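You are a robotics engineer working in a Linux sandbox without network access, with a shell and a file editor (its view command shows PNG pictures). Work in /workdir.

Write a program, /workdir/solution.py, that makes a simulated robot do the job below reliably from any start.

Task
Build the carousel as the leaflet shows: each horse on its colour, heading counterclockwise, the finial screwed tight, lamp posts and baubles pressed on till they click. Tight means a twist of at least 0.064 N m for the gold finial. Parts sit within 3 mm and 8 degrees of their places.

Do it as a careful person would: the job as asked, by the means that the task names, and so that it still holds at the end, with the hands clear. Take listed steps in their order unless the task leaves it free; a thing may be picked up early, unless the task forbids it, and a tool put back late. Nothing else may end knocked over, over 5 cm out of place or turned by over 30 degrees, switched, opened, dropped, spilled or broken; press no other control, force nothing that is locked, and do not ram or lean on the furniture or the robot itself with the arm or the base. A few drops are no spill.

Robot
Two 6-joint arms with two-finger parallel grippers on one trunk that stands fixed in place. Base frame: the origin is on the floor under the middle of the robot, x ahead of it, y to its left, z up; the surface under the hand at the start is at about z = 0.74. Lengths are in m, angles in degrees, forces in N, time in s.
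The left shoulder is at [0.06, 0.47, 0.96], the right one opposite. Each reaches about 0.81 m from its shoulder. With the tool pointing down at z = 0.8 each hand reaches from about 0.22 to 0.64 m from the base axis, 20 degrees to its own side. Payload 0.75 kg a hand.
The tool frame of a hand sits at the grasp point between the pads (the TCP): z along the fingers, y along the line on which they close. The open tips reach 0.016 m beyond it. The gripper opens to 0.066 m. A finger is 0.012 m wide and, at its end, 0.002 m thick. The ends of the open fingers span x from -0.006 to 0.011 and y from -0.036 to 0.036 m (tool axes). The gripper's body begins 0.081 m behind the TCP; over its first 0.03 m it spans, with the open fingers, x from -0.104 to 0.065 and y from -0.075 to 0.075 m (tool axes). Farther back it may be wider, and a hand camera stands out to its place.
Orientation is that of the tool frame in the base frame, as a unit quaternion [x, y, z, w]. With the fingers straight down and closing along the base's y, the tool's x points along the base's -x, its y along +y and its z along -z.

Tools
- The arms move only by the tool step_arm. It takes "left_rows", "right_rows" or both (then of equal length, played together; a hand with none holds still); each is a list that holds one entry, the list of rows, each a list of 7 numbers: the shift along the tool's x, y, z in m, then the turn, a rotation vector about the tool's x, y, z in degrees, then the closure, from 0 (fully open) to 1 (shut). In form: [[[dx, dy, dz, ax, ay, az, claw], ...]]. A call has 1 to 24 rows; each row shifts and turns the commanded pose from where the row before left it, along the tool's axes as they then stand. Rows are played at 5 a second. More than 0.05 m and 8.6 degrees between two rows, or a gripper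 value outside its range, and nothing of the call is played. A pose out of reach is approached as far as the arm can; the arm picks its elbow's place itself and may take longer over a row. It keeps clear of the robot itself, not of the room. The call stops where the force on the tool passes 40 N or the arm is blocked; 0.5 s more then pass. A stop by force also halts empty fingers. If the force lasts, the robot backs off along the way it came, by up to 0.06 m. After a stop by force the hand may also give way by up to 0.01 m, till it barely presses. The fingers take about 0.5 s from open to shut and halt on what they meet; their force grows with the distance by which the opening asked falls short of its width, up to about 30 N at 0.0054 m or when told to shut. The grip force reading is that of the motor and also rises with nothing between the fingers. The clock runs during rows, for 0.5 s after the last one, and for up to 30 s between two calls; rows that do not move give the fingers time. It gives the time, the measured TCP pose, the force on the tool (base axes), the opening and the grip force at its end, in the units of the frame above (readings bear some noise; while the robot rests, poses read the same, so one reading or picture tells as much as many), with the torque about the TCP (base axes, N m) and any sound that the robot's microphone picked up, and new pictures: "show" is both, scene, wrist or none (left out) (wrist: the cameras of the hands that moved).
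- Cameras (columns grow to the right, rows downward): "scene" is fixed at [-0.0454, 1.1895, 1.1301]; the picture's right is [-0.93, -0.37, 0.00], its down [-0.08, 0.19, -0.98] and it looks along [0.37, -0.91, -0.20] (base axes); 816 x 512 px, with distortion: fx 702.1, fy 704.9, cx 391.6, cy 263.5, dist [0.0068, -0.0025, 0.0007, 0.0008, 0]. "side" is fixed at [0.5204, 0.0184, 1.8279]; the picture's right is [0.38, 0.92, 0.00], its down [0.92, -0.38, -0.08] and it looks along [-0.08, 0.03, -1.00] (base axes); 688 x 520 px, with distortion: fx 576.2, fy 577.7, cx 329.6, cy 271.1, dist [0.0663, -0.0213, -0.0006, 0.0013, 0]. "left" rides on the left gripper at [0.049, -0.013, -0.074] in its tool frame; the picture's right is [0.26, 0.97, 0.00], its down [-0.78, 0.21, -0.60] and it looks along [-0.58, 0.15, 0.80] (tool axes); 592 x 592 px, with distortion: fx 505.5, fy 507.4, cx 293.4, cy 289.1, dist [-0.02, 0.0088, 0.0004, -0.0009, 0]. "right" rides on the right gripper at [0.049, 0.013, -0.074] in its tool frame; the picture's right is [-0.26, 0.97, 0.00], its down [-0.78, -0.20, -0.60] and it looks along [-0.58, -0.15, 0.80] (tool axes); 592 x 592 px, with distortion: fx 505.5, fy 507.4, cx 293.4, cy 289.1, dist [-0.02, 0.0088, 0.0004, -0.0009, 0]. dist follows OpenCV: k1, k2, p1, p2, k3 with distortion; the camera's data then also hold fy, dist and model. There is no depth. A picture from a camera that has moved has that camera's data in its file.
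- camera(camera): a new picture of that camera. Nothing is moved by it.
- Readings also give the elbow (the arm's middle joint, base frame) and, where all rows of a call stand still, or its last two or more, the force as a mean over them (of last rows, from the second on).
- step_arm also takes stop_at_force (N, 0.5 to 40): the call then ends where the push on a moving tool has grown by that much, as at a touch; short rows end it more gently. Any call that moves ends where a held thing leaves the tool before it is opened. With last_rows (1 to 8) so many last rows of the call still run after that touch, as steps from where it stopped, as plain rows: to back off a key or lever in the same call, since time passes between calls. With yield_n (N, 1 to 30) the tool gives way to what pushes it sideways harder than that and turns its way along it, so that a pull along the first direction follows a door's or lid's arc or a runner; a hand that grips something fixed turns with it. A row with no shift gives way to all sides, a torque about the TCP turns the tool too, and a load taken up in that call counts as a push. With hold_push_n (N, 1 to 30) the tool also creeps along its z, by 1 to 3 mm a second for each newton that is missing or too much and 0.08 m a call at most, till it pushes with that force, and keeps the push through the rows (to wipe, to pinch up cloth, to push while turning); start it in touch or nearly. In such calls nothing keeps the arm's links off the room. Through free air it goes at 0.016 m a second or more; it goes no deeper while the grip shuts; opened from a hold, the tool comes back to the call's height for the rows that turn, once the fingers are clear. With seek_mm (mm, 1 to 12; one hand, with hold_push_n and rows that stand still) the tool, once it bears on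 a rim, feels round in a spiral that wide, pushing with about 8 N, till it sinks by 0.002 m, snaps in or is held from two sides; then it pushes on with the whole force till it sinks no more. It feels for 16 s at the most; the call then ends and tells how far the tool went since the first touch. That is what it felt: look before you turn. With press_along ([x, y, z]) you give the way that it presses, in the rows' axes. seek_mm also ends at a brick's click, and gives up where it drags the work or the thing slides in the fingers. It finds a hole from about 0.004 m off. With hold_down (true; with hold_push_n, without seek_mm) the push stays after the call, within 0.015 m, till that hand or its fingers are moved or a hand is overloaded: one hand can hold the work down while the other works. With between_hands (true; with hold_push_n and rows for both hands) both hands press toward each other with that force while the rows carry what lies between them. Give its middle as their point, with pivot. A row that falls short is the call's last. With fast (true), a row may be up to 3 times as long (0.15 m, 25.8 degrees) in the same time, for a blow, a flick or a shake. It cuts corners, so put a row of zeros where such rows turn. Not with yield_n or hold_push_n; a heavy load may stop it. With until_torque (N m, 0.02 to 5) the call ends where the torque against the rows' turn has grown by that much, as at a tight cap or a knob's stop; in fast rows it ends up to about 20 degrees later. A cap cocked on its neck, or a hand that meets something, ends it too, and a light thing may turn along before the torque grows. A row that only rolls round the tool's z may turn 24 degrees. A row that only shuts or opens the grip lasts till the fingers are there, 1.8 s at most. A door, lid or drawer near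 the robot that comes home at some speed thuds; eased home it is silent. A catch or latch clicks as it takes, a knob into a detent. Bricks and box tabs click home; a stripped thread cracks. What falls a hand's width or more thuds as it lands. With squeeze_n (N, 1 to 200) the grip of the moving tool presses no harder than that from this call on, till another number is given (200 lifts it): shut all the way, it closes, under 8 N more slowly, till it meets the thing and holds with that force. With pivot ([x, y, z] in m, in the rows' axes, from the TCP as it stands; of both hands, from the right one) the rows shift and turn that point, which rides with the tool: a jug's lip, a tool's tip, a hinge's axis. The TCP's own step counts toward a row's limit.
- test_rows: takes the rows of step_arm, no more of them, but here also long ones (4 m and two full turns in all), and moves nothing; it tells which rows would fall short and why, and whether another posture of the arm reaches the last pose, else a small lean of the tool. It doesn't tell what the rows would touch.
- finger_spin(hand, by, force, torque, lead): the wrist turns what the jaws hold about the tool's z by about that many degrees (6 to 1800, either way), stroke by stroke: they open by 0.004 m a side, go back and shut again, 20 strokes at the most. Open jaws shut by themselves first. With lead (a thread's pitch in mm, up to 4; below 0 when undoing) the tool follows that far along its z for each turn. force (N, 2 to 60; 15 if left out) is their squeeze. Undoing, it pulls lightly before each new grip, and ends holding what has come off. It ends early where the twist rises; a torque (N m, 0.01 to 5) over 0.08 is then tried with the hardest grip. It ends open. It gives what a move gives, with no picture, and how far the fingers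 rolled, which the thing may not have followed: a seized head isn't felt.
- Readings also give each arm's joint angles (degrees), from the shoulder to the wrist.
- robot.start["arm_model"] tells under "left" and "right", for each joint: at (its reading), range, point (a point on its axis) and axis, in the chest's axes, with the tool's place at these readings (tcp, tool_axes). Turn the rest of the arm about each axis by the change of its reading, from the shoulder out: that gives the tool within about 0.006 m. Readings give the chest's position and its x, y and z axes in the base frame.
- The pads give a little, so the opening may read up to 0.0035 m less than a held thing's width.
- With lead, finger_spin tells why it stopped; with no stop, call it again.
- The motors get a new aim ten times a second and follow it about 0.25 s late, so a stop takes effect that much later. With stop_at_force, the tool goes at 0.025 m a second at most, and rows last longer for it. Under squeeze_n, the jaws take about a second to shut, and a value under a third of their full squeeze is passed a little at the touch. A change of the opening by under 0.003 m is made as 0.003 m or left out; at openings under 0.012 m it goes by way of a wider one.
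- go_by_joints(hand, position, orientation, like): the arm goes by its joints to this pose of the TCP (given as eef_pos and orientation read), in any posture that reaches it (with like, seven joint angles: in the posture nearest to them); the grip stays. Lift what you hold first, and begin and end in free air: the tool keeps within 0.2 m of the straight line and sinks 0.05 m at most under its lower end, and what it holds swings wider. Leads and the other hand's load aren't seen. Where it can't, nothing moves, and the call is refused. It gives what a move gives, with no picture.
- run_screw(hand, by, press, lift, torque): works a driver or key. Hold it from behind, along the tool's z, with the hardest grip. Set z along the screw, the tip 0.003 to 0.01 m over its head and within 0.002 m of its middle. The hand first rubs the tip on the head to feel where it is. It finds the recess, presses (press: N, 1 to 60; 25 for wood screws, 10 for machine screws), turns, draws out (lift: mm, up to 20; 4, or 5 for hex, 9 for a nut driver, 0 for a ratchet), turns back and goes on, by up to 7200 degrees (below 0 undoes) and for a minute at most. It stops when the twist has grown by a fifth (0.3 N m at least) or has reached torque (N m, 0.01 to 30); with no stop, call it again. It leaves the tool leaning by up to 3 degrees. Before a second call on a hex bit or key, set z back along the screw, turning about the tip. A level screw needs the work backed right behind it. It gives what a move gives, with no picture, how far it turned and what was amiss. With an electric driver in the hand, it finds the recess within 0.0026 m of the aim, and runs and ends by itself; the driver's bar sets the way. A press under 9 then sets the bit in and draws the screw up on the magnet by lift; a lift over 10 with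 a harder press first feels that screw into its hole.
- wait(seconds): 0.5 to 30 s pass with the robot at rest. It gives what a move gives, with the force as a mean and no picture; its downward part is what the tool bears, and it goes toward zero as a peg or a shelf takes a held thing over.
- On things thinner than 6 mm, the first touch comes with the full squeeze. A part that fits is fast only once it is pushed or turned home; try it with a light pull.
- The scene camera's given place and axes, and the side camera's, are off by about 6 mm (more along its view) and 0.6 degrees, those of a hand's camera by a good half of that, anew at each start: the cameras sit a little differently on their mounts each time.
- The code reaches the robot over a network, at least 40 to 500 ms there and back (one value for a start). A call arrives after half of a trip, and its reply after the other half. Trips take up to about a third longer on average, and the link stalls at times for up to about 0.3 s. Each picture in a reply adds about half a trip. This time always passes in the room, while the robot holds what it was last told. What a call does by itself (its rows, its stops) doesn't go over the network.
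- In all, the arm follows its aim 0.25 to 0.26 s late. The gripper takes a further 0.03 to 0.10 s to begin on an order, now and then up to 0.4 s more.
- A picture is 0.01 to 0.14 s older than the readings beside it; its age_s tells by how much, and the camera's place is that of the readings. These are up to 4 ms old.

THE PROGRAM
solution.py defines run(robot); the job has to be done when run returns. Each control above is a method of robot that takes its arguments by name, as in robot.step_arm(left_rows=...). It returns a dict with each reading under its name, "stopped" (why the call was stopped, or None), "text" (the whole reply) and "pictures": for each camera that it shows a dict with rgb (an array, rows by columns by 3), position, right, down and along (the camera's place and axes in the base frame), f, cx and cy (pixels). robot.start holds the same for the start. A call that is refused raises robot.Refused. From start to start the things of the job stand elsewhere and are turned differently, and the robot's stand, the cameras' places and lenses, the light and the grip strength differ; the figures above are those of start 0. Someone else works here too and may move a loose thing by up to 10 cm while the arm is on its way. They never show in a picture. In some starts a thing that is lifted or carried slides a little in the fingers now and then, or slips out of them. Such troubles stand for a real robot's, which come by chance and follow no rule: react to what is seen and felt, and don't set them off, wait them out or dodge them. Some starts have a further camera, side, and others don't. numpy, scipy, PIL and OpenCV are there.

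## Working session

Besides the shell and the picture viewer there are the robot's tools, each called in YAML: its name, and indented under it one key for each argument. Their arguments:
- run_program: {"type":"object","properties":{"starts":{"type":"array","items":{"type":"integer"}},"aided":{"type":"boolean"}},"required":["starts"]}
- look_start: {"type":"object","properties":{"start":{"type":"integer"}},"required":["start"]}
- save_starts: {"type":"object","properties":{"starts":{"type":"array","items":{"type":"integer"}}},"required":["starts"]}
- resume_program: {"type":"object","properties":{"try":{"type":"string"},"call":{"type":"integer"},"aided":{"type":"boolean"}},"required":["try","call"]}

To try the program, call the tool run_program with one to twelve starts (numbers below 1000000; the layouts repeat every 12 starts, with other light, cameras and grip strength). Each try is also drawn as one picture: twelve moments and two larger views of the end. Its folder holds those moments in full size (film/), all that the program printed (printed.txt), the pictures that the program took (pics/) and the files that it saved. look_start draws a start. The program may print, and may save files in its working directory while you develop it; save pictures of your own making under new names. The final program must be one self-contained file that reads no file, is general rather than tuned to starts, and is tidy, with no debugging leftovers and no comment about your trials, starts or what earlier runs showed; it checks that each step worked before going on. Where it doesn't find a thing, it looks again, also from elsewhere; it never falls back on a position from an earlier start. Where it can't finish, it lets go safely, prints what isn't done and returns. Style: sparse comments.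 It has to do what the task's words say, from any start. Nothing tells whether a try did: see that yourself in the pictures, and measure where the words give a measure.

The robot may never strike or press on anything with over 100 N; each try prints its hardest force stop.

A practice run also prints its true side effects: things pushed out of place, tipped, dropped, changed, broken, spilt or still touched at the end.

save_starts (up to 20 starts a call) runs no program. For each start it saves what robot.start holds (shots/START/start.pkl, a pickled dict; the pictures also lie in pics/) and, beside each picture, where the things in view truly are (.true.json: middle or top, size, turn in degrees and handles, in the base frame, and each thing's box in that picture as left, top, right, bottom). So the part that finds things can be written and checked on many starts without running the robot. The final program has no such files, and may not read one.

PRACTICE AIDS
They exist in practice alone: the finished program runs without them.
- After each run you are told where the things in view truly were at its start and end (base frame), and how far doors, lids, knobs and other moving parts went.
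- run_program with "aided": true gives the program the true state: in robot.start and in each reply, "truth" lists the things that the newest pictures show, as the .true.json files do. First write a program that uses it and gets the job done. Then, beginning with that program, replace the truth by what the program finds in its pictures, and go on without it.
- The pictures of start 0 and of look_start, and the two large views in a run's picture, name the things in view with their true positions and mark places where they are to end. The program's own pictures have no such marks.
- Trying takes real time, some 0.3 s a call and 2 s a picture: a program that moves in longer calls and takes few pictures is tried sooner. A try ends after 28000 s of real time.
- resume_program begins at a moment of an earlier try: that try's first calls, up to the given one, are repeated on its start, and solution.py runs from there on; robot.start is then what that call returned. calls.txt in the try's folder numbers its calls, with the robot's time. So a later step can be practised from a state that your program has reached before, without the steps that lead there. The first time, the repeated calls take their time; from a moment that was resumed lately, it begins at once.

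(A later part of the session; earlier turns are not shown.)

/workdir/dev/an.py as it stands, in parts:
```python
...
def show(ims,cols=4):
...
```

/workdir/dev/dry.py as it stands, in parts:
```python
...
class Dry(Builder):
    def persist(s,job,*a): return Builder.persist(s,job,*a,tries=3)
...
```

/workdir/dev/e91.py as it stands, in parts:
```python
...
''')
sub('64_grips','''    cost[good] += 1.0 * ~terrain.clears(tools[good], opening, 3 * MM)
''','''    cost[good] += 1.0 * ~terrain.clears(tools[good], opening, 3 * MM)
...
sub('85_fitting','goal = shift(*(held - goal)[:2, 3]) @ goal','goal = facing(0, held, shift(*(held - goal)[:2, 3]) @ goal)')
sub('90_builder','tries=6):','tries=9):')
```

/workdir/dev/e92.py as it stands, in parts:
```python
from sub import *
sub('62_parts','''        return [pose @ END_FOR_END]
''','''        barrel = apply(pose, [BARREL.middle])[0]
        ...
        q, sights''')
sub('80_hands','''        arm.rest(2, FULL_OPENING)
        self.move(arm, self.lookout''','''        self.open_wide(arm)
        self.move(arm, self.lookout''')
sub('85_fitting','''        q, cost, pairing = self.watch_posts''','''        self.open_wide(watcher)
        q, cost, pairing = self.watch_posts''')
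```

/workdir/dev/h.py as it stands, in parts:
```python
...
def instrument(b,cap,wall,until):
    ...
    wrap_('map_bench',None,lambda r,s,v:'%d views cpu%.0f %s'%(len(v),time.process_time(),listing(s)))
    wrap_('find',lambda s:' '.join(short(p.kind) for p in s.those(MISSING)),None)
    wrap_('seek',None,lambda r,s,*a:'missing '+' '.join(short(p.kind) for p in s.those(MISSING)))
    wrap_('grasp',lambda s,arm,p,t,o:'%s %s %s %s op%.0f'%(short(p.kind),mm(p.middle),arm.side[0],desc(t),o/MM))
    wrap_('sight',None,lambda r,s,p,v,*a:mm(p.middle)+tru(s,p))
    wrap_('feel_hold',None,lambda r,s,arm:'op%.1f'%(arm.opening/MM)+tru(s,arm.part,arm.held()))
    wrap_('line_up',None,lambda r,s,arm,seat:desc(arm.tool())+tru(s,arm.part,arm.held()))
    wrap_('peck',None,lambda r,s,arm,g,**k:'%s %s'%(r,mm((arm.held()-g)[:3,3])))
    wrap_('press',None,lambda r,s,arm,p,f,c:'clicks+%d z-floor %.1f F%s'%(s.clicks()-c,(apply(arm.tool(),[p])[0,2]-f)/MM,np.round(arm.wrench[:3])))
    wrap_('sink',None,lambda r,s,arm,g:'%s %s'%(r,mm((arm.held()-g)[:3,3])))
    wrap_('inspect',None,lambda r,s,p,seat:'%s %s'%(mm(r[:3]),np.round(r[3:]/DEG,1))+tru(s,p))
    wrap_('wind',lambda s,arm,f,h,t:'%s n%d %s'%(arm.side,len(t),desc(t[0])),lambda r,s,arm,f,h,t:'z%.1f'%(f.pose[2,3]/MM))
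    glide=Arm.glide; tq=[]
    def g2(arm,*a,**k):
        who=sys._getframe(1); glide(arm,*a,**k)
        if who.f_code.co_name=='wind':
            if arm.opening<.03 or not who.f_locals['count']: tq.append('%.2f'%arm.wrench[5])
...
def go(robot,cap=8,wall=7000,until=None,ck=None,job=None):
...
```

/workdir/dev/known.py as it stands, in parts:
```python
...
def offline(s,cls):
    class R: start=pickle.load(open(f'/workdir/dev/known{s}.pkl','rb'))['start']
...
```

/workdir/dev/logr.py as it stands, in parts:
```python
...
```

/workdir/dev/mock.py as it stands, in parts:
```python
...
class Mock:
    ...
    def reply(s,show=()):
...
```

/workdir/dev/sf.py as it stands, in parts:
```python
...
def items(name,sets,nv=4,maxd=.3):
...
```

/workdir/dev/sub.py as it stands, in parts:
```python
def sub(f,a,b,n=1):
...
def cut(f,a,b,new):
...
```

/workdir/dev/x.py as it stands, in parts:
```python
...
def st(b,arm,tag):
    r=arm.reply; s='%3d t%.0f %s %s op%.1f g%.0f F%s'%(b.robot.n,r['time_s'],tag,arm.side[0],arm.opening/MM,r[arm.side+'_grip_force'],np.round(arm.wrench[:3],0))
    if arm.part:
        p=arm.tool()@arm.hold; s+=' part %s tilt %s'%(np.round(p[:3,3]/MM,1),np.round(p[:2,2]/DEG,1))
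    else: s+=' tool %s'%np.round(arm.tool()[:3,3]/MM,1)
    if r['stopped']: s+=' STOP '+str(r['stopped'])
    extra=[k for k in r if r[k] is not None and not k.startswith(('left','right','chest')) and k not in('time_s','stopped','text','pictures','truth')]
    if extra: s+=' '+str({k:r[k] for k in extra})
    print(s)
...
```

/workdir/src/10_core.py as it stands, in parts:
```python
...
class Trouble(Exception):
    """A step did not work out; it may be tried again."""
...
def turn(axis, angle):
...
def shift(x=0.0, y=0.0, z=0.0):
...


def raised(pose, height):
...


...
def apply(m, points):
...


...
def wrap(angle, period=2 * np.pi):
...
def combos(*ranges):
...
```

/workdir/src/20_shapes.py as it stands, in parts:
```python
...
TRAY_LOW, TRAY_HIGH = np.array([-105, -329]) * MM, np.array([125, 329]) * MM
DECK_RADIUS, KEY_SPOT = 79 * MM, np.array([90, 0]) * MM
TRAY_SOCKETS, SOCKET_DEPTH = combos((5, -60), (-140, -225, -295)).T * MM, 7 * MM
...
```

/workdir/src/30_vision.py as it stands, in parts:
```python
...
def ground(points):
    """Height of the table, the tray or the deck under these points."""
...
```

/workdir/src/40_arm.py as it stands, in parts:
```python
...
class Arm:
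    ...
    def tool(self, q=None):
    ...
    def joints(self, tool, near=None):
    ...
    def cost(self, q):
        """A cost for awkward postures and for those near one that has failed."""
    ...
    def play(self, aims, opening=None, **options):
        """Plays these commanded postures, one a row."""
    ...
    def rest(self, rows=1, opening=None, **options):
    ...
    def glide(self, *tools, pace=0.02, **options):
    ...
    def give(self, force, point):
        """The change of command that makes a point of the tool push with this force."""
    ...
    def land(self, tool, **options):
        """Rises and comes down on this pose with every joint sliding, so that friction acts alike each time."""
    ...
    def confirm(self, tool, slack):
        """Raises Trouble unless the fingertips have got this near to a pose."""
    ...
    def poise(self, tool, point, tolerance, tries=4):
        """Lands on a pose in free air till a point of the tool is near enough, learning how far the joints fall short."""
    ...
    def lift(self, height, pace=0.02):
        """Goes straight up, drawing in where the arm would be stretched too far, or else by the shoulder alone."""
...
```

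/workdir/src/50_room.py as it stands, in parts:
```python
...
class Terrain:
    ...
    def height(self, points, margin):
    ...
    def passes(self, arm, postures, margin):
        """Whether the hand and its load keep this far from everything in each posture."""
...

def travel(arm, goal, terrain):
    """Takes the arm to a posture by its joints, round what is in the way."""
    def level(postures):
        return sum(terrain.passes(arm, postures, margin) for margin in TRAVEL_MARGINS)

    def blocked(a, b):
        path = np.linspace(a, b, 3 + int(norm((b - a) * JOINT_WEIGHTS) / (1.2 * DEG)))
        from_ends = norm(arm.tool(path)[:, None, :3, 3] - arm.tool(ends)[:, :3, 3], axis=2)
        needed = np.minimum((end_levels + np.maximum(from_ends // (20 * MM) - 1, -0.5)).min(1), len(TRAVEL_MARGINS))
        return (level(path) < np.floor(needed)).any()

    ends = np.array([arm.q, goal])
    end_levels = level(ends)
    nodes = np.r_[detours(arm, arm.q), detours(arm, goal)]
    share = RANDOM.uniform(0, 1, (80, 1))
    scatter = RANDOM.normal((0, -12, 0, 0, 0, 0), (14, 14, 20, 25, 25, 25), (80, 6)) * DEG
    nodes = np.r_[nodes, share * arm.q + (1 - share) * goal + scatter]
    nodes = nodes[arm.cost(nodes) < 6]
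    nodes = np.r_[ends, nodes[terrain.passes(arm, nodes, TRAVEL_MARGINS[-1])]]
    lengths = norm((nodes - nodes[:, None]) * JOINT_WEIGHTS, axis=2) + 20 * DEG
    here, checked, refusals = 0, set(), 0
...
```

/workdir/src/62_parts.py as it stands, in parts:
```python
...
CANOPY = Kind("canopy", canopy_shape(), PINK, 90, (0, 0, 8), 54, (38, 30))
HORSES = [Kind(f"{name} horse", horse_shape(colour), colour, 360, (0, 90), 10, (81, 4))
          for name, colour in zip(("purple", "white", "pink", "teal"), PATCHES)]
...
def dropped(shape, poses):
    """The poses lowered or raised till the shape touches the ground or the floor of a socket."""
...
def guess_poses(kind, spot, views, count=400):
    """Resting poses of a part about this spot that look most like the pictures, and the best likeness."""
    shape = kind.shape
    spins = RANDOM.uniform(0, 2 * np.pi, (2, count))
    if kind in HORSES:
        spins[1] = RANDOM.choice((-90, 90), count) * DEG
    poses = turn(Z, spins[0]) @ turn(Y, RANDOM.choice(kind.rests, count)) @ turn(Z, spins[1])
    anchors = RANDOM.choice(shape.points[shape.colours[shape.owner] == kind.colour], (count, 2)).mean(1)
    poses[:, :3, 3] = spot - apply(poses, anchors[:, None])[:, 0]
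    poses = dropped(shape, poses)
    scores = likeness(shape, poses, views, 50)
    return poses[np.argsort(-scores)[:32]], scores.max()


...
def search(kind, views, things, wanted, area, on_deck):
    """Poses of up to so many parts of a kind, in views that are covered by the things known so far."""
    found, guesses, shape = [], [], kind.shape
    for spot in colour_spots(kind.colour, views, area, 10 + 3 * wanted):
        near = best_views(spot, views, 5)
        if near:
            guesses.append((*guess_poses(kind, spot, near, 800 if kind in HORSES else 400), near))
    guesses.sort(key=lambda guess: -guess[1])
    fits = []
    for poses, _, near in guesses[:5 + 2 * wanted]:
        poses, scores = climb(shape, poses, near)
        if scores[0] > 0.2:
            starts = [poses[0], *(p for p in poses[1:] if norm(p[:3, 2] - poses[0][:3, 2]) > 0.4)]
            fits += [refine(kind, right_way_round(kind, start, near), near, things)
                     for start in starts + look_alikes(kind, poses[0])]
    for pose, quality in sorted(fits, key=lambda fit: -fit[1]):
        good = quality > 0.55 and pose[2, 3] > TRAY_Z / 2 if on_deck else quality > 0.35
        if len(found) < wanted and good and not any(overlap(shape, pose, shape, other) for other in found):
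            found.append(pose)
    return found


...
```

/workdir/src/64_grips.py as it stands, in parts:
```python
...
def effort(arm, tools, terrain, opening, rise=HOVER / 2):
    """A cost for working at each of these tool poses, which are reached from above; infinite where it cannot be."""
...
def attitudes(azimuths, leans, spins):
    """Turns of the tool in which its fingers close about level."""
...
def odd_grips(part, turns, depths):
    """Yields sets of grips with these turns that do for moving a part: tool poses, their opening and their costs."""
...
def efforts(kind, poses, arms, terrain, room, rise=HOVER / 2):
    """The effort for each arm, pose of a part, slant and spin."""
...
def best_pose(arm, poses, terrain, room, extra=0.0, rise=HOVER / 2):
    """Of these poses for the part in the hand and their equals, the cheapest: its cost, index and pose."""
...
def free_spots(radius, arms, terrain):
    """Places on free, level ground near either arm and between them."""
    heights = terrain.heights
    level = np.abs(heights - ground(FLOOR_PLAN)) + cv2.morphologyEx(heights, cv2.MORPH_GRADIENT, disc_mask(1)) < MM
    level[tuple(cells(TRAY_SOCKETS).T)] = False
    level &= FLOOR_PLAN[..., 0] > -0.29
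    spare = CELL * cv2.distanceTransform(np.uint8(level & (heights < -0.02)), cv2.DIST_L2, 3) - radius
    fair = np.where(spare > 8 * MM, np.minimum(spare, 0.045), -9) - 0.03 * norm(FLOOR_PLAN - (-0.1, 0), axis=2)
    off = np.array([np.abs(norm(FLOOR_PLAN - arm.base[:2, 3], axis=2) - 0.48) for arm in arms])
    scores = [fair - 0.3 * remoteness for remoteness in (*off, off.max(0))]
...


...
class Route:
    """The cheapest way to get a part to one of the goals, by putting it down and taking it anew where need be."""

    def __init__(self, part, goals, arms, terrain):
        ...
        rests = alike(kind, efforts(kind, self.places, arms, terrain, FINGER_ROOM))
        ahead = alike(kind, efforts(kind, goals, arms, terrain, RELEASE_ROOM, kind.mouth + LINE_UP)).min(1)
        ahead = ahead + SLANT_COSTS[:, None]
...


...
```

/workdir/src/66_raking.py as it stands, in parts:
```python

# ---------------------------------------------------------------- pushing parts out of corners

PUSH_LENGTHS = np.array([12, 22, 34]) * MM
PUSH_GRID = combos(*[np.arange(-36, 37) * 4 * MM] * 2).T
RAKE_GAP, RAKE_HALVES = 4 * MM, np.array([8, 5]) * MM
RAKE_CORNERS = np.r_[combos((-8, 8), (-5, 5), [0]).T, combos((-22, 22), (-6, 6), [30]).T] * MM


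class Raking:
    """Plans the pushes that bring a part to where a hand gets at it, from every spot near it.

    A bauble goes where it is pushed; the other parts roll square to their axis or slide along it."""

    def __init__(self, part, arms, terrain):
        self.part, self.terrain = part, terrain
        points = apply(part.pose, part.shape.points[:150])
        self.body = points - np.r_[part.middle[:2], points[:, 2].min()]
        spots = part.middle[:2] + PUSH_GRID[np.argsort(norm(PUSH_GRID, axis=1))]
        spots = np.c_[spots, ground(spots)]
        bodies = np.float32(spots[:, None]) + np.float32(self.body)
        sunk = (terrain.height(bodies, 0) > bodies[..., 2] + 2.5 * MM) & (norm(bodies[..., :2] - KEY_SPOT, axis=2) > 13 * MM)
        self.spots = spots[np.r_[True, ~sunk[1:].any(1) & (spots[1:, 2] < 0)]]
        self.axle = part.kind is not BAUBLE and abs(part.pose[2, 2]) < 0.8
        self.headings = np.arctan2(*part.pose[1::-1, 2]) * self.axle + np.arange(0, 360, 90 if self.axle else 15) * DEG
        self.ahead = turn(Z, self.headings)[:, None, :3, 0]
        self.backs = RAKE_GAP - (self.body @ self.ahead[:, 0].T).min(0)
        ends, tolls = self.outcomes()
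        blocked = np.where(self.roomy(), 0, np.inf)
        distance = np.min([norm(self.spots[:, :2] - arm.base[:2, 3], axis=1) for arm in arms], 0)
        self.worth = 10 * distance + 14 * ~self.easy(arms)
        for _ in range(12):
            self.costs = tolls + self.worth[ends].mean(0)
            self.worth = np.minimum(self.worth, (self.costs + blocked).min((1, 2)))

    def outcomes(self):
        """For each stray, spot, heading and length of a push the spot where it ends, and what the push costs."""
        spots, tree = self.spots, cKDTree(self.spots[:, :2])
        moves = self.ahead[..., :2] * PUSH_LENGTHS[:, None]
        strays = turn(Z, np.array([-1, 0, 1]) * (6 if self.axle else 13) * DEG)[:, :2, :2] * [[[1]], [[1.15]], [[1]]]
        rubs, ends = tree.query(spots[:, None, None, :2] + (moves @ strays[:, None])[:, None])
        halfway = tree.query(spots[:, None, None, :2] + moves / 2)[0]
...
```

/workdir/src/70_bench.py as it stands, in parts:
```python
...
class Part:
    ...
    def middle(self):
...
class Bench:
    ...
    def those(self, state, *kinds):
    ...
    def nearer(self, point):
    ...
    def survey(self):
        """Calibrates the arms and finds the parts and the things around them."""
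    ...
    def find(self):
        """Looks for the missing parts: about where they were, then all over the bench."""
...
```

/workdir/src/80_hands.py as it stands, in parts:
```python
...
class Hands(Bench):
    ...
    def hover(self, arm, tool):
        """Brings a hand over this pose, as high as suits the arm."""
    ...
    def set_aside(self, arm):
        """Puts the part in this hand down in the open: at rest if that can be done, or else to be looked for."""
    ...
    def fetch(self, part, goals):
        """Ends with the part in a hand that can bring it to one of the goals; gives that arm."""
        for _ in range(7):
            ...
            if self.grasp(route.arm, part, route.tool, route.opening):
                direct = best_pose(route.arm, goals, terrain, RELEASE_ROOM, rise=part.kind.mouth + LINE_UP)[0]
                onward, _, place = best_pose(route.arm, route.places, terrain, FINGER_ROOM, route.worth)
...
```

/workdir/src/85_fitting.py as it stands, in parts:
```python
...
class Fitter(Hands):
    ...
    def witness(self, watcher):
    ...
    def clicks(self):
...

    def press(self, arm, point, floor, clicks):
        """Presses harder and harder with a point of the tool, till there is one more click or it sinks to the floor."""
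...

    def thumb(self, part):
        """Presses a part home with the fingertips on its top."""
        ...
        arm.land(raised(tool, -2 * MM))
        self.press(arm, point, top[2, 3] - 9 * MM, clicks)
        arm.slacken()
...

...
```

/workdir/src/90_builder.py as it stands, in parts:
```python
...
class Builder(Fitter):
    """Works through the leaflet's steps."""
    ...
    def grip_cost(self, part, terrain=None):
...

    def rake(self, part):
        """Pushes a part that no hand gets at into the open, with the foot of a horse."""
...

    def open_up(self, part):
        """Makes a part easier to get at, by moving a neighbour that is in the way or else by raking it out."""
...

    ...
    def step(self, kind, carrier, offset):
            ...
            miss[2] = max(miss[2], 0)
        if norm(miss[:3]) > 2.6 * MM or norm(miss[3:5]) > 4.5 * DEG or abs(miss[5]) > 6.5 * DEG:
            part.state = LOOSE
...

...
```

```bash
cd /workdir && cp -r src src_bak10 && python3 - <<'E'
import glob,re,collections,numpy as np
D=collections.defaultdict(list)
for f in sorted(glob.glob('runs/02[67]_*/ev.txt')):
    k=None
    for l in open(f):
        m=re.search(r' step \d+ (\w+)',l)
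        if m: k=m.group(1); k='H' if k.endswith('H') else k
        m=re.search(r'inspect -> \((.*?)\) \[(.*?)\]',l)
        if m: p=np.array(m.group(1).split(','),float); r=np.array(m.group(2).split(),float); D[k].append((np.linalg.norm(p),np.linalg.norm(r[:2]),abs(r[2])))
for k,v in D.items(): v=np.sort(v,0); print(k,len(v),'pos',v[-3:,0].round(1),'tilt',v[-3:,1].round(1),'yaw',v[-4:,2].round(1))
E
cat dev/sub.py; cat build.py; cat dev/dry.py | head -60
```

```text
H 66 pos [0.7 1.1 3.9] tilt [0.5 0.7 5.8] yaw [0.7 0.7 0.8 0.8]
lower 16 pos [0.5 0.5 0.7] tilt [0.6 0.6 0.9] yaw [1.  1.1 1.1 2. ]
upper 16 pos [0.7 0.7 0.8] tilt [0.7 0.7 0.8] yaw [0.  0.  0.1 0.1]
canopy 16 pos [0.9 0.9 1.2] tilt [0.4 0.7 0.8] yaw [1.7 3.2 3.5 5.8]
finial 18 pos [0.7 6.  6.1] tilt [0.8 0.8 0.9] yaw [0. 0. 0. 0.]
bauble 4 pos [0.6 0.6 0.8] tilt [0.5 0.9 2.8] yaw [0. 0. 0. 0.]
post 7 pos [1.1 1.1 1.1] tilt [0.3 0.3 0.3] yaw [0. 0. 0. 0.]
def sub(f,a,b,n=1):
    p=f'/workdir/src/{f}'+'.py'*(f[-3:]!='.py'); s=open(p).read()
    assert s.count(a)>=1,(f,a)
    if n==1: assert s.count(a)==1,(f,a,s.count(a))
    open(p,'w').write(s.replace(a,b))
def cut(f,a,b,new):
    p=f'/workdir/src/{f}'+'.py'*(f[-3:]!='.py'); s=open(p).read()
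    i=s.index(a); j=s.index(b,i) if b else len(s)
    open(p,'w').write(s[:i]+new+s[j:])
import glob
open('/workdir/solution.py','w').write('\n'.join(open(f).read() for f in sorted(glob.glob('/workdir/src/[0-9]*.py'))))
"""dry run of the planning on a kinematic mock, no vision"""
from x import *
from mock import Mock
import traceback
class M(Mock):
    def step_arm(s,show=None,**k):
        r=Mock.step_arm(s,None,**k); s.t=getattr(s,'t',0)+.8
        for h in ('left','right'):
            if h+'_rows' in k: s.t+=.2*len(k[h+'_rows'][0])
            if s.o[h]<1e-4: r[h+'_opening']=s.width
        return r
    def go_by_joints(s,**k):
        s.t=getattr(s,'t',0)+2.2; r=Mock.go_by_joints(s,**k)
        for h in ('left','right'):
            if s.o[h]<1e-4: r[h+'_opening']=s.width
        return r
class V:
    def __init__(s): s.screens=[]
    def cover(s,*a): pass
Arm.look=lambda arm:(arm.rest(),V())[1]
class Dry(Builder):
    def persist(s,job,*a): return Builder.persist(s,job,*a,tries=3)
    n=0; log=''
    def say(s,t): s.log+=t+' '
    def sight(s,p,v,*a): pass
    def feel_hold(s,a): pass
    def witness(s,w): return w.look()
    def register(s,v,seat): return v
    def measure(s,p,pose,v,spread=None):
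        if p.kind is FINIAL and spread==(1.5,1.5,2,2,2,2): return raised(pose,-3*MM),.8
        return pose,.8
    def wind(s,arm,f,h,t): s.say('stroke%d'%((len(t)-1)*7.5))
    def square_up(s,c,pose,*a): return pose
    def survey(s): pass
    def find(s):
        for p in s.those(MISSING):
            spot=np.r_[p.middle[:2],ground(p.middle)]; s.look_at(s.nearer(spot),spot,.27); p.state=LOOSE
            if p.pose[2,2]<.95: p.pose=dropped(p.shape,(shift(*p.middle)@turn(Z,np.arctan2(p.pose[1,2],p.pose[0,2]))@turn(Y,p.kind.rests[1])@shift(*-p.shape.middle))[None])[0]
            s.say('->(%d,%d)'%tuple(p.middle[:2]/MM))
    def clicks(s): return s.n
    def press(s,*a): s.n+=1
    def grasp(s,arm,part,tool,opening):
        s.robot.width=.023 if part.kind is FINIAL else part.kind.width-MM
        s.say('%s:%s%d'%(''.join(w[:2] for w in part.kind.name.split()),arm.side[0],np.arccos(-tool[2,2])/DEG)); return Builder.grasp(s,arm,part,tool,opening)
    def put_down(s,arm,pose,*a): s.say('?' if a else 'v' if pose[2,2]>.9 else '_'); Builder.put_down(s,arm,pose,*a)
    def rake(s,p): s.say('RAKE(%d,%d)'%tuple(p.middle[:2]/MM)); Builder.rake(s,p)
    def sink(s,arm,goal): s.say('=%d'%(np.arccos(-arm.tool()[2,2])/DEG)); return Builder.sink(s,arm,goal)
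    def recover(s): s.say('RECOVER'); Builder.recover(s)
import lib
_init=Trouble.__init__
def ti(s,*a):
    _init(s,*a); print('   at',' '.join(f.name for f in traceback.extract_stack()[4:-1]))
Trouble.__init__=ti
lib.refine=lambda kind,start,*a,**k:(start,.8)
if __name__=='__main__':
  for s in map(int,sys.argv[1:]):
    r=M(s); r.start=pickle.load(open(f'/workdir/dev/known{s}.pkl','rb'))['start']; b=fill(Dry(r),s); t0=time.process_time()
    try: b.build(); b.withdraw()
    except Trouble as e: print('FAIL',e); pickle.dump([(p.pose,p.state) for p in b.parts],open(f'fail{s}.pkl','wb'))
    except Exception: traceback.print_exc()
```

```bash
cd /workdir/dev && cat > e1.py <<'E'
from sub import *
open('/workdir/src/66_raking.py','w').write('''
# ---------------------------------------------------------------- pushing parts out of corners

PUSH_LENGTHS = np.array([12, 22, 34]) * MM
PUSH_GRID = combos(range(-84, 85, 4), range(-240, 241, 4)).T * MM
RAKE_GAP, RAKE_LIFT, RUN_UP, ROLL_ON = np.array([4, 3, 22, 7]) * MM
RAKE_HALVES = np.array([8, 5]) * MM
RAKE_CORNERS = np.c_[combos((-8, 8), (-5, 5), [0]), combos((-2, 2), (-2, 2), [15]), combos((-22, 22), (-6, 6), [30])].T * MM


def under_key(points):
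    return (points[..., 2] < KEY_SPOT[2]) & (norm(points[..., :2] - KEY_SPOT[:2], axis=-1) < 17 * MM)


class Raking:
    """Plans the pushes that bring a part to where a hand gets at it, from every spot near it.

    A bauble goes where it is pushed; the other parts roll square to their axis or slide along it."""

    def __init__(self, part, arms, terrain):
        self.part, self.terrain = part, terrain
        points = apply(part.pose, part.shape.points[:150])
        self.body = points - np.r_[part.middle[:2], points[:, 2].min()]
        spots = part.middle[:2] + PUSH_GRID[np.argsort(norm(PUSH_GRID, axis=1))]
        spots = np.c_[spots, ground(spots)]
        bodies = np.float32(spots[:, None]) + np.float32(self.body * (1, 1, 0.9))
        free = self.free(bodies + np.float32((0, 0, 2.5 * MM)) * ~under_key(bodies)[..., None], 0)[1]
        self.spots = spots[np.r_[True, free[1:] & (spots[1:, 2] < 0)]]
        self.axle = part.kind is not BAUBLE and abs(part.pose[2, 2]) < 0.8
        self.headings = np.arctan2(*part.pose[1::-1, 2]) * self.axle + np.arange(0, 360, 90 if self.axle else 15) * DEG
        self.ahead = turn(Z, self.headings)[:, None, :3, 0]
        self.backs = RAKE_GAP - (self.body @ self.ahead[:, 0].T).min(0)
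        distance = np.min([norm(self.spots[:, :2] - arm.base[:2, 3], axis=1) for arm in arms], 0)
        ends, tolls = self.outcomes((np.maximum(distance - 0.72, 0) / 0.02) ** 2)
        blocked = np.where(self.roomy(), 0, np.inf)
        self.worth = 10 * distance + 25 * ~self.easy(arms)
        for _ in range(16):
            self.costs = tolls + self.worth[ends].mean(0)
            self.worth = np.minimum(self.worth, (self.costs + blocked).min((1, 2)))

    def free(self, points, margin):
        """For each set of points, whether it is free from above, and whether it is free at all."""
        above = self.terrain.height(points, margin) < points[..., 2]
        ducked = under_key(points) & (norm(points[..., :2], axis=-1) > DECK_RADIUS + margin)
        return above.all(-1), (above | ducked).all(-1)

    def outcomes(self, remoteness):
        """For each stray, spot, heading and length of a push the spot where it ends, and what the push costs."""
        spots, tree = self.spots[:, None, None], cKDTree(self.spots[:, :2])
        strays = np.array([-1, 0, 1])[:, None, None, None]
        ways = turn(Z, self.headings[:, None] + strays * (6 if self.axle else 13) * DEG)[..., :2, 0]
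        aims = spots[..., :2] + ways * (PUSH_LENGTHS + ROLL_ON * (strays == 0))[..., None]
        rubs, ends = tree.query(aims)
        rubs += tree.query((spots[..., :2] + aims[1]) / 2)[0]
        perched = (ground(spots[:, 0] + self.body[self.body[:, 2] < 1.5 * MM]) != self.spots[:, 2:]).mean(1)
        tolls = np.maximum(rubs - 5.6 * MM, 0) / (2 * MM) + (4 * perched + remoteness)[ends]
        tolls += 12 * (ground(aims) < spots[..., 2]) + 30 * (self.spots[ends, 2] > spots[..., 2])
        return ends, 1 + tolls.mean(0)

    def rakes(self, heading, quarter, aside):
        """Poses of the rake behind a part at the origin, and whether it would meet the part from there."""
        broad = quarter % 2
        poses = turn(Z, self.headings[heading]) @ shift(-self.backs[heading] - RAKE_HALVES[broad], aside * MM, RAKE_LIFT)
        meets = np.abs(aside) * MM < RAKE_HALVES[1 - broad] - 2.5 * MM + 15 * MM * self.axle * (heading % 2)
        return poses @ turn(Z, quarter * 90 * DEG), meets

    def roomy(self):
        """For each spot, heading and length, whether there is room for the corners of the rake."""
        roomy = np.zeros((len(self.spots), len(self.headings), len(PUSH_LENGTHS)), bool)
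        stations = np.r_[-RUN_UP, -RUN_UP / 2, 0, PUSH_LENGTHS + RAKE_GAP][:, None, None]
        for heading, quarter, aside in itertools.product(range(len(self.headings)), (0, 1), (-15, -5, 0, 5, 15)):
            pose, meets = self.rakes(heading, quarter, aside)
            if meets:
                path = np.float32(stations * self.ahead[heading] + apply(pose, RAKE_CORNERS))
                above, free = self.free(np.float32(self.spots[:, None, None]) + path, 4.5 * MM)
                entry = above[:, 2] | above[:, 0] & free[:, 1] & free[:, 2]
                roomy[:, heading] |= entry[:, None] & np.logical_and.accumulate(free[:, 3:], 1)
        return roomy

    def easy(self, arms):
        """For each spot, whether a hand would get at the part there."""
        offsets = self.spots - self.spots[0]
        probes = offsets[(np.abs(wrap(offsets[:, :2], 12 * MM)) < MM).all(1)]
        good = np.zeros(len(probes), bool)
        turns = attitudes(self.headings[0] / DEG + np.arange(0, 360, 22.5), (20, 35, 47), (0, 180))
        for arm, (tools, opening, costs) in itertools.product(arms, odd_grips(self.part, turns, [10.5])):
            costs = costs + effort(arm, shift(*probes[~good].T)[:, None] @ tools, self.terrain, opening)
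            good[~good] = costs.min(1) < 3.5
        return good[cKDTree(probes).query(offsets, 2)[1]].all(1)

    def pushes(self, rake):
        """The best next pushes with the foot of the shape `rake`: its first and last poses, the part's shift, the costs."""
        options = combos(range(len(self.headings)), range(len(PUSH_LENGTHS)), range(4), (0, 1), (-15, -5, -2, 0, 2, 5, 15))
        heading, length, quarter, run_up, aside = options.astype(int)
        poses, meets = self.rakes(heading, quarter, aside)
        stations = np.linspace(-RUN_UP * run_up, PUSH_LENGTHS[length] + RAKE_GAP, 6, axis=1)
        paths = shift(*(self.spots[0] + stations[..., None] * self.ahead[heading]).T).swapaxes(0, 1) @ poses[:, None]
        costs = 4 * self.costs[0, heading, length] + 0.8 * (1 - quarter % 2) + 0.1 * np.abs(aside) + 0.5 * run_up
        costs[~meets] = np.inf
        outline = np.float32(np.r_[rake.vertices, rake.points[:150]])
        for margin, penalty in ((1.5 * MM, np.inf), (3 * MM, 8)):
            good = np.flatnonzero(np.isfinite(costs))
            above, free = self.free(apply(np.float32(paths[good]), outline), margin)
            costs[good[~(above[:, 0] & free.all(1))]] += penalty
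        best = np.arange(0, len(costs), 14) + costs.reshape(-1, 14).argmin(1)
        best = best[np.argsort(costs[best])[:min(np.isfinite(costs[best]).sum(), 36)]]
        return paths[best][:, [0, -1]], self.ahead[heading[best], 0] * PUSH_LENGTHS[length[best], None], costs[best]
''')
sub('20_shapes','KEY_SPOT = 79 * MM, np.array([90, 0]) * MM','KEY_SPOT = 79 * MM, np.array([90, 0, -22.5]) * MM')
sub('64_grips','kind.mouth + LINE_UP)).min(1)','kind.mouth + LINE_UP)).mean(1)')
sub('64_grips','get a part to one of the goals, by putting it down and taking it anew where need be.','get a part into a grip that serves all the goals, putting it down and taking it anew if need be.')
sub('64_grips','level &= FLOOR_PLAN[..., 0] > -0.29','level &= (FLOOR_PLAN[..., 0] > -0.29) & (np.abs(FLOOR_PLAN[..., 1]) < 0.55)')
sub('80_hands','can bring it to one of the goals','can bring it to each of the goals')
sub('80_hands','direct = best_pose(route.arm, goals, terrain, RELEASE_ROOM, rise=part.kind.mouth + LINE_UP)[0]',
 '''rise = part.kind.mouth + LINE_UP
                direct = np.mean([best_pose(route.arm, goal[None], terrain, RELEASE_ROOM, rise=rise)[0] for goal in goals])''')
cut('90_builder','    def rake(self, part):','    def open_up','''    def push(self, arm, start, end):
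        """Lowers the hand to one pose, slides it to another and back, and lifts it."""
        self.hover(arm, start)
        arm.poise(raised(start, 6 * MM), arm.hold[:3, 3], 1.5 * MM, 3)
        arm.land(start)
        arm.confirm(start, 4 * MM)
        arm.glide(end, pace=4 * MM)
        arm.glide(raised(start, MM), pace=8 * MM)
        arm.lift(HOVER)

    def rake(self, part):
        """Pushes a part that no hand gets at into the open, with the foot of a horse."""
        horses = [horse for horse in self.those(LOOSE, *HORSES) if horse is not part and self.grip_cost(horse) < AWKWARD]
        if not horses:
            raise Trouble(f"no hand gets at the {part.kind.name}")
        base = self.nearer(part.middle).base[:2, 3]
        horse, arm = min(horses, key=lambda h: abs(norm(h.middle[:2] - base) - 0.45) - h.pose[2, 2]), None
        for _ in range(14):
            terrain = self.terrain(part, horse)
            strokes, shifts, costs = Raking(part, self.arms, terrain).pushes(horse.shape)
            totals = costs + [(efforts(horse.kind, stroke, self.arms, terrain, RELEASE_ROOM).mean(1)
                               + SLANT_COSTS[:, None]).min() for stroke in strokes]
            if not np.isfinite(totals).any():
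                raise Trouble(f"the {part.kind.name} cannot be pushed")
            if arm:
                as_held = costs + effort(arm, strokes @ inv(arm.hold), terrain, arm.opening).mean(1)
                if as_held.min() < totals.min() + 3.5:
                    totals = as_held
                else:
                    self.set_aside(arm)
                    arm = None
            index = totals.argmin()
            arm = arm or self.fetch(horse, strokes[index])
            part.pose, part.state = part.pose, LOOSE
            self.push(arm, *strokes[index] @ inv(arm.hold))
            part.pose, part.state = shift(*shifts[index]) @ part.pose, MISSING
            self.find()
            if part.state != LOOSE or self.grip_cost(part) < AWKWARD - 2:
                break
        self.set_aside(arm)

''')
sub('90_builder','            part.pose, part.state = part.pose, LOOSE\n','')
sub('90_builder','norm(miss[3:5]) > 4.5 * DEG or abs(miss[5]) > 6.5 * DEG','norm(miss[3:]) > 4.5 * DEG')
# horses that have pitched over
sub('62_parts','360, (0, 90), 10, (81, 4))','360, (0, 90, 0, 90, 70), 10, (81, 4))')
sub('62_parts','''    spins = RANDOM.uniform(0, 2 * np.pi, (2, count))
    if kind in HORSES:
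        spins[1] = RANDOM.choice((-90, 90), count) * DEG
    poses = turn(Z, spins[0]) @ turn(Y, RANDOM.choice(kind.rests, count)) @ turn(Z, spins[1])''',
'''    spins, tilts = RANDOM.uniform(0, 2 * np.pi, (2, count)), RANDOM.choice(kind.rests, count)
    if kind in HORSES:
        spins[1] = RANDOM.choice((0, 180), count) * DEG + (tilts > 80 * DEG) * 90 * DEG
    poses = turn(Z, spins[0]) @ turn(Y, tilts) @ turn(Z, spins[1])''')
sub('62_parts','800 if kind in HORSES else 400','1000 if kind in HORSES else 400')
# travel: rise first, come down last
cut('50_room','def travel(arm, goal, terrain):','    def blocked(a, b):','''def leeway(arm, postures, terrain):
    """How many of the margins the arm keeps in each posture."""
    return sum(terrain.passes(arm, postures, margin) for margin in TRAVEL_MARGINS)


def travel(arm, goal, terrain):
    """Takes the arm to a posture: straight up out of a tight place, across by its joints and straight down."""
    def clear_above(q):
        postures = arm.joints(raised(arm.tool(q), np.arange(0, 55, 10) * MM), q)
        room = leeway(arm, postures, terrain)
        usable = np.logical_and.accumulate(np.r_[True, np.isfinite(arm.cost(postures[1:]))] & (room >= room[0]))
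        index = (room * usable).argmax()
        return postures[index] if index else q

    start, top = clear_above(arm.q), clear_above(goal)
    if start is not arm.q:
        arm.glide(arm.tool(start))
    cross(arm, top, terrain)
    if top is not goal:
        arm.glide(arm.tool(goal))


def cross(arm, goal, terrain):
    """Takes the arm to a posture by its joints, round what is in the way."""
''')
sub('50_room','return (level(path) < np.floor(needed)).any()','return (leeway(arm, path, terrain) < np.floor(needed)).any()')
sub('50_room','end_levels = level(ends)','end_levels = leeway(arm, ends, terrain)')
# pressing
cut('85_fitting','    def press(self','    def thumb','''    def press(self, arm, point, floor, clicks, centring=0.0):
        """Presses harder and harder with a point of the tool, till there is one more click or it sinks to the floor.

        `centring` is the share of its sideways drift that is made good each time, so that a tall part does not jam."""
        aim, first = arm.aim, apply(arm.tool(), [point])[0]
        for force in np.minimum(np.arange(6, 48, 3), 28):
            place = apply(arm.tool(), [point])[0]
            if self.clicks() > clicks or place[2] < floor:
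                break
            aim = aim + centring * (arm.joints(shift(*(first - place)[:2]) @ arm.tool(), arm.q) - arm.q)
            arm.play([aim + arm.give(force * DOWN, point)] * 2)

''')
sub('85_fitting','self.press(arm, point, top[2, 3] - 9 * MM, clicks)','self.press(arm, point, top[2, 3] - 9 * MM, clicks, float(part.kind is POST))')
E
python3 e1.py && grep -n KEY_SPOT ../src/*.py | cut -c1-120 && sed -i 's/lambda r,s,arm,p,f,c:/lambda r,s,arm,p,f,c,*a:/' h.py && cat > t64.py <<'E'
"""raking plans in the ideal model"""
from known import *
import time
def plan(b,p,line,ims):
    keep=p.pose; horse=HORSES[0]
    for i in range(12):
        if b.grip_cost(p)<5: break
        t=time.process_time(); T=b.terrain(p); R=Raking(p,b.arms,T); st,sh,co=R.pushes(horse.shape); t1=time.process_time()-t
        tot=co+[(efforts(horse,s,b.arms,T,RELEASE_ROOM).mean(1)+SLANT_COSTS[:,None]).min() for s in st]; t=time.process_time()-t
        if not i:
            im=np.zeros((43,121,3),np.uint8); ij=np.round((R.spots[:,:2]-R.spots[0,:2])/.004).astype(int)+(21,60)
            im[42-ij[:,0],120-ij[:,1]]=cv2.applyColorMap(np.uint8(np.clip((R.worth-6)*10,0,255))[:,None],cv2.COLORMAP_JET)[:,0]; im[21,60]=255
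            im=cv2.resize(im,None,fx=3,fy=3,interpolation=0); cv2.putText(im,line[:28],(3,12),0,.4,(255,255,255)); ims.append(im)
        if not np.isfinite(tot).any(): line+=' NONE'; break
        k=tot.argmin(); d=sh[k]; p.pose=shift(*d)@p.pose; p.pose=dropped(p.shape,p.pose[None])[0]
        line+=' h%d/%d%s->(%d,%d)Q%.1f'%(np.arctan2(d[1],d[0])/DEG,norm(d)/MM+.5,'r'*int(norm((st[k,1]-st[k,0])[:3,3])-norm(d)>.01),*p.middle[:2]/MM,co[k]/4)
    print(line,'end%.1f'%b.grip_cost(p),'t%.1f/%.1f'%(t1,t) if i else '',flush=True); p.pose=keep
if __name__=='__main__':
  ims=[]
  for s in map(int,sys.argv[1:]):
    b=offline(s,Builder)
    for p in b.parts:
        if p.kind in(POST,BAUBLE,FINIAL) and p.middle[0]>.06:
            c=b.grip_cost(p)
            if c<7: continue
            neigh=[n for n in b.those(LOOSE) if n is not p and norm(n.middle-p.middle)<.1 and b.grip_cost(n)<AWKWARD]
            for n in neigh: n.state=MISSING
            plan(b,p,'L%d %s (%d,%d) ax%d cost%.1f/%.1f:'%(s,p.kind.name[-6:],*p.middle[:2]/MM,np.arctan2(*p.pose[1::-1,2])/DEG,c,b.grip_cost(p)),ims)
            for n in neigh: n.state=LOOSE
  from an import show
  show(ims,3)
E
timeout 500 python3 t64.py 0 3 5
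```

```text
../src/20_shapes.py:7:DECK_RADIUS, KEY_SPOT = 79 * MM, np.array([90, 0, -22.5]) * MM
../src/66_raking.py:12:    return (points[..., 2] < KEY_SPOT[2]) & (norm(points[..., :2] - KEY_SPOT[:2], axis=-1) < 17 *
L0 p post (128,-168) ax-34 costinf/inf: h145/12->(118,-161)Q42.4 h-124/34->(98,-189)Q10.5 end2.3 t1.6/2.7
L0 bauble (104,-26) ax36 costinf/inf: h75/34->(112,6)Q8.8 end3.7 t4.2/5.3
L0 bauble (140,13) ax90 costinf/inf: h75/34->(149,46)Q9.1 end3.5 t3.6/4.3
L3 p post (110,-7) ax-61 costinf/inf: h118/22->(100,11)Q15.5 h118/34->(83,41)Q14.1 h118/34r->(67,71)Q9.1 end4.7 t1.4/2.2
L5 p post (137,-84) ax-89 costinf/inf: h-89/34->(137,-118)Q11.3 h-89/34->(137,-152)Q10.3 h-89/34->(137,-186)Q9.4 end4.1 t1.3/2.0
L5 bauble (105,13) ax77 costinf/inf: h90/34->(105,47)Q9.1 h135/34->(81,71)Q8.0 end2.6 t3.8/4.4
```

```bash
cd /workdir/dev && cat > e2.py <<'E'
from sub import *
sub('66_raking','''        bodies = np.float32(spots[:, None]) + np.float32(self.body * (1, 1, 0.9))
        free = self.free(bodies + np.float32((0, 0, 2.5 * MM)) * ~under_key(bodies)[..., None], 0)[1]
''','''        free = self.free(np.float32(spots[:, None]) + np.float32(self.body * (1, 1, 0.75) + (0, 0, 2.5 * MM)), 0)[1]
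''')
cut('66_raking','def under_key','class Raking','')
sub('66_raking','''        ducked = under_key(points) & (norm(points[..., :2], axis=-1) > DECK_RADIUS + margin)
        return above.all(-1), (above | ducked).all(-1)''','''        by_key = (points[..., 2] < KEY_SPOT[2]) & (norm(points[..., :2] - KEY_SPOT[:2], axis=-1) < 17 * MM)
        return above.all(-1), (above | by_key & (norm(points[..., :2], axis=-1) > DECK_RADIUS + margin)).all(-1)''')
sub('66_raking','whether it is free at all.','whether it is free at least under the wind-up key.')
E
python3 e2.py; (timeout 560 python3 dry.py 0 2 > /tmp/d0.txt 2>&1 &) ; timeout 560 python3 t64.py 1 6 8 9 10 11; timeout 300 python3 dry.py 3 2>&1 | cut -c1-700; cat /tmp/d0.txt | cut -c1-700
```

```text
L1 bauble (113,19) ax161 costinf/inf: h119/34->(96,48)Q10.0 h135/34->(72,72)Q9.0 h135/34->(47,96)Q7.9 end2.6 t4.8/6.3
L6 bauble (136,105) ax-67 costinf/inf: h90/12->(136,117)Q11.2 h90/22->(136,139)Q9.3 end4.8 t4.8/5.9
L8 bauble (136,75) ax-98 costinf/inf: h90/22->(136,97)Q12.7 h90/22->(136,119)Q12.3 h90/12->(136,131)Q12.0 h90/12->(136,143)Q11.8 h90/12->(136,155)Q11.6 h90/12->(136,167)Q11.7 end4.7 t3.7/4.6
L9 bauble (116,27) ax118 costinf/inf: h105/34->(107,60)Q8.5 end2.1 t4.0/4.4
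L10 p post (109,49) ax156 costinf/inf: h156/12->(98,53)Q12.0 h66/12->(103,64)Q11.2 h156/22->(82,73)Q10.4 h66/22->(91,93)Q9.1 h156/34->(60,107)Q8.0 end1.6 t0.8/1.5
L11 bauble (113,37) ax88 costinf/inf: h-90/34->(113,3)Q9.6 end4.9 t4.3/5.3
3 done 16 cpu 93 sim 1113 calls 643 lapo:r25 _ RAKE(110,-7) puho:r32 ->(100,11) v puho:r32 ->(83,41) ->(67,71) v lapo:r18 =47 lapo:r14 =75 lapo:r25 _ lapo:l49 =39 lapo:l40 _ lapo:r16 =74 puho:r24 =25 whho:r25 =24 teho:r15 =14 piho:r0 =0 loco:r14 =14 upco:r14 =15 ca:r32 =32 fi:l11 =75 stroke150 ba:l10 =74 ba:l32 =54 ba:l36 v ba:r24 =24 ba:r52 _ ba:r21 =62 
0 done 16 cpu 166 sim 1240 calls 716 lapo:r15 _ RAKE(128,-168) whho:r47 ->(118,-161) ->(105,-179) v RAKE(104,-26) teho:l46 ->(112,6) v ba:l29 _ RAKE(140,13) teho:l39 ->(149,46) v ba:l35 v lapo:l14 _ lapo:l49 =39 lapo:r35 =54 lapo:l7 _ lapo:l49 =40 lapo:r40 =49 puho:r46 v puho:l24 =24 whho:r0 v whho:l0 =0 teho:l24 =24 piho:l14 =15 loco:r0 v loco:l15 =15 upco:r47 =46 ca:l18 =25 fi:l20 =75 stroke150 ba:l8 =74 ba:l14 =14 ba:l24 =25 ba:l21 =61 
```

```bash
cd /workdir/dev && cat > xf.py <<'E'
"""finial torque experiment"""
from h import *
def wind(self,arm,finial,home,tools):
    ev=lib.ev; state=dict(n=0)
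    def M(): return '%.2f'%arm.wrench[5]
    def grip(sq,left):
        arm.rest(4,0,squeeze_n=sq); return raised(tools,left-MM)
    def back(stroke): arm.rest(2,FINIAL_OPENING,squeeze_n=200); arm.glide(*raised(stroke[::-1],MM))
    def measure():
        pose,q=self.measure(finial,finial.pose,[self.witness(arm)],(1.5,1.5,2,2,2,2)); left=np.clip(pose[2,3]-home[2,3],0,THREAD); finial.pose=raised(home,left); return left,pose[2,3]-home[2,3]
    def short(sq,left,n=4,until=None):
        stroke=grip(sq,left)[:n]; o=arm.opening; g=arm.reply[arm.side+'_grip_force']; s=M()
        arm.glide(*stroke[1:]); s+=' mv '+M()+' f%s'%np.round(arm.wrench[:3]); arm.rest(1); s+=' r1 '+M(); arm.rest(5); s+=' r5 '+M(); arm.rest(5); s+=' r5 '+M()
        ev('short sq%d g%.0f left%.1f op%.1f>%.1f %s %s'%(sq,g,left/MM,o/MM,arm.opening/MM,s,str(arm.reply.get('moment_mean',''))))
        if not state['n']: state['n']=1; ev(arm.reply['text'][:900].replace('\n',' | '))
        back(stroke)
    for count in range(60):
        left,raw=measure()
        if left<.75*MM: break
        if left<1.6*MM: short(14,left)
        stroke=grip(14,left); arm.glide(*stroke[1:]); back(stroke)
    for count in range(16):
        left,raw=measure(); ev('raw %.2f'%(raw/MM)); short(14,left,5)
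    for sq in (10,14,18,18,22,22,26,26,30,30,200,200,200,14):
        left,raw=measure(); ev('raw %.2f'%(raw/MM)); short(sq,left)
def job(b):
    Builder.wind=wind; b.survey()
    for step in STEPS[8:12]: b.persist(b.step,*step)
E
cat > /workdir/solution.py <<'E'
import sys,os
sys.path.insert(0,'/workdir/dev')
from h import *
import xf
def run(robot):
    s=int(os.getcwd().split('start')[-1])
    if s%12 in (2,4,7): go(robot,cap=5,wall=5000,job=xf.job)
    else: go(robot,cap=6,wall=5000,until=0)
E
cat x.py | head -40
```

```text
from known import *
from logr import Log
Y0={0:.1,2:.1,7:.1,1:-.1,3:-.1,10:-.1,11:-.1}
def which(robot):
    keys=json.load(open('/workdir/dev/keys.json'))
    return int(min(keys,key=lambda k:norm(np.array(keys[k])-robot.start['left_eef_pos'])))
def setup(robot,cls):
    sys.stdout=open('out.txt','w',buffering=1)
    s=which(robot); b=fill(cls(Log(robot)),s); b.O=np.array([.525,Y0.get(s,0),.79]); hook(b); return b
def callers(skip=('play','rest','glide','swing','swing_far','travel','move','<lambda>','<genexpr>','<listcomp>','note','n2','r2')):
    f=sys._getframe(1); out=[]
    while f and len(out)<2:
        if f.f_code.co_name not in skip: out.append(f.f_code.co_name)
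        f=f.f_back
    return '/'.join(out[::-1])
def hook(b):
    import lib
    note,ref=Arm.note,lib.refine
    def n2(arm,reply):
        note(arm,reply); st(b,arm,callers())
    Arm.note=n2
    def r2(kind,start,views,things,*a,**k):
        pose,q=ref(kind,start,views,things,*a,**k); who=callers()
        if 'search' not in who:
            g=gap(start,pose); print('    refine',who,kind.name,'q%.2f'%q,np.round(pose[:3,3]/MM,1),'tilt',np.round(pose[:2,2]/DEG,1),'change',np.round(g[:3]/MM,1),np.round(g[3:]/DEG,1),[round(getattr(v,'met',0),2) for v in views])
            cv2.imwrite('o%04d.jpg'%b.robot.n,np.hstack([overlay(v,[(kind.shape,pose)],size=360,pad=30) for v in views[:3]]))
        return pose,q
    lib.refine=r2
def truth(b,arm,name,near):
    T=[t for t in arm.reply.get('truth') or [] if t['name']==name]
    if not T: return None
    t=min(T,key=lambda t:norm(np.array(t['centre'])-b.O-near)); return (np.array(t['centre'])-b.O)/MM,t['tilt'],t['yaw']
def st(b,arm,tag):
    r=arm.reply; s='%3d t%.0f %s %s op%.1f g%.0f F%s'%(b.robot.n,r['time_s'],tag,arm.side[0],arm.opening/MM,r[arm.side+'_grip_force'],np.round(arm.wrench[:3],0))
    if arm.part:
        p=arm.tool()@arm.hold; s+=' part %s tilt %s'%(np.round(p[:3,3]/MM,1),np.round(p[:2,2]/DEG,1))
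    else: s+=' tool %s'%np.round(arm.tool()[:3,3]/MM,1)
    if r['stopped']: s+=' STOP '+str(r['stopped'])
    extra=[k for k in r if r[k] is not None and not k.startswith(('left','right','chest')) and k not in('time_s','stopped','text','pictures','truth')]
    if extra: s+=' '+str({k:r[k] for k in extra})
```

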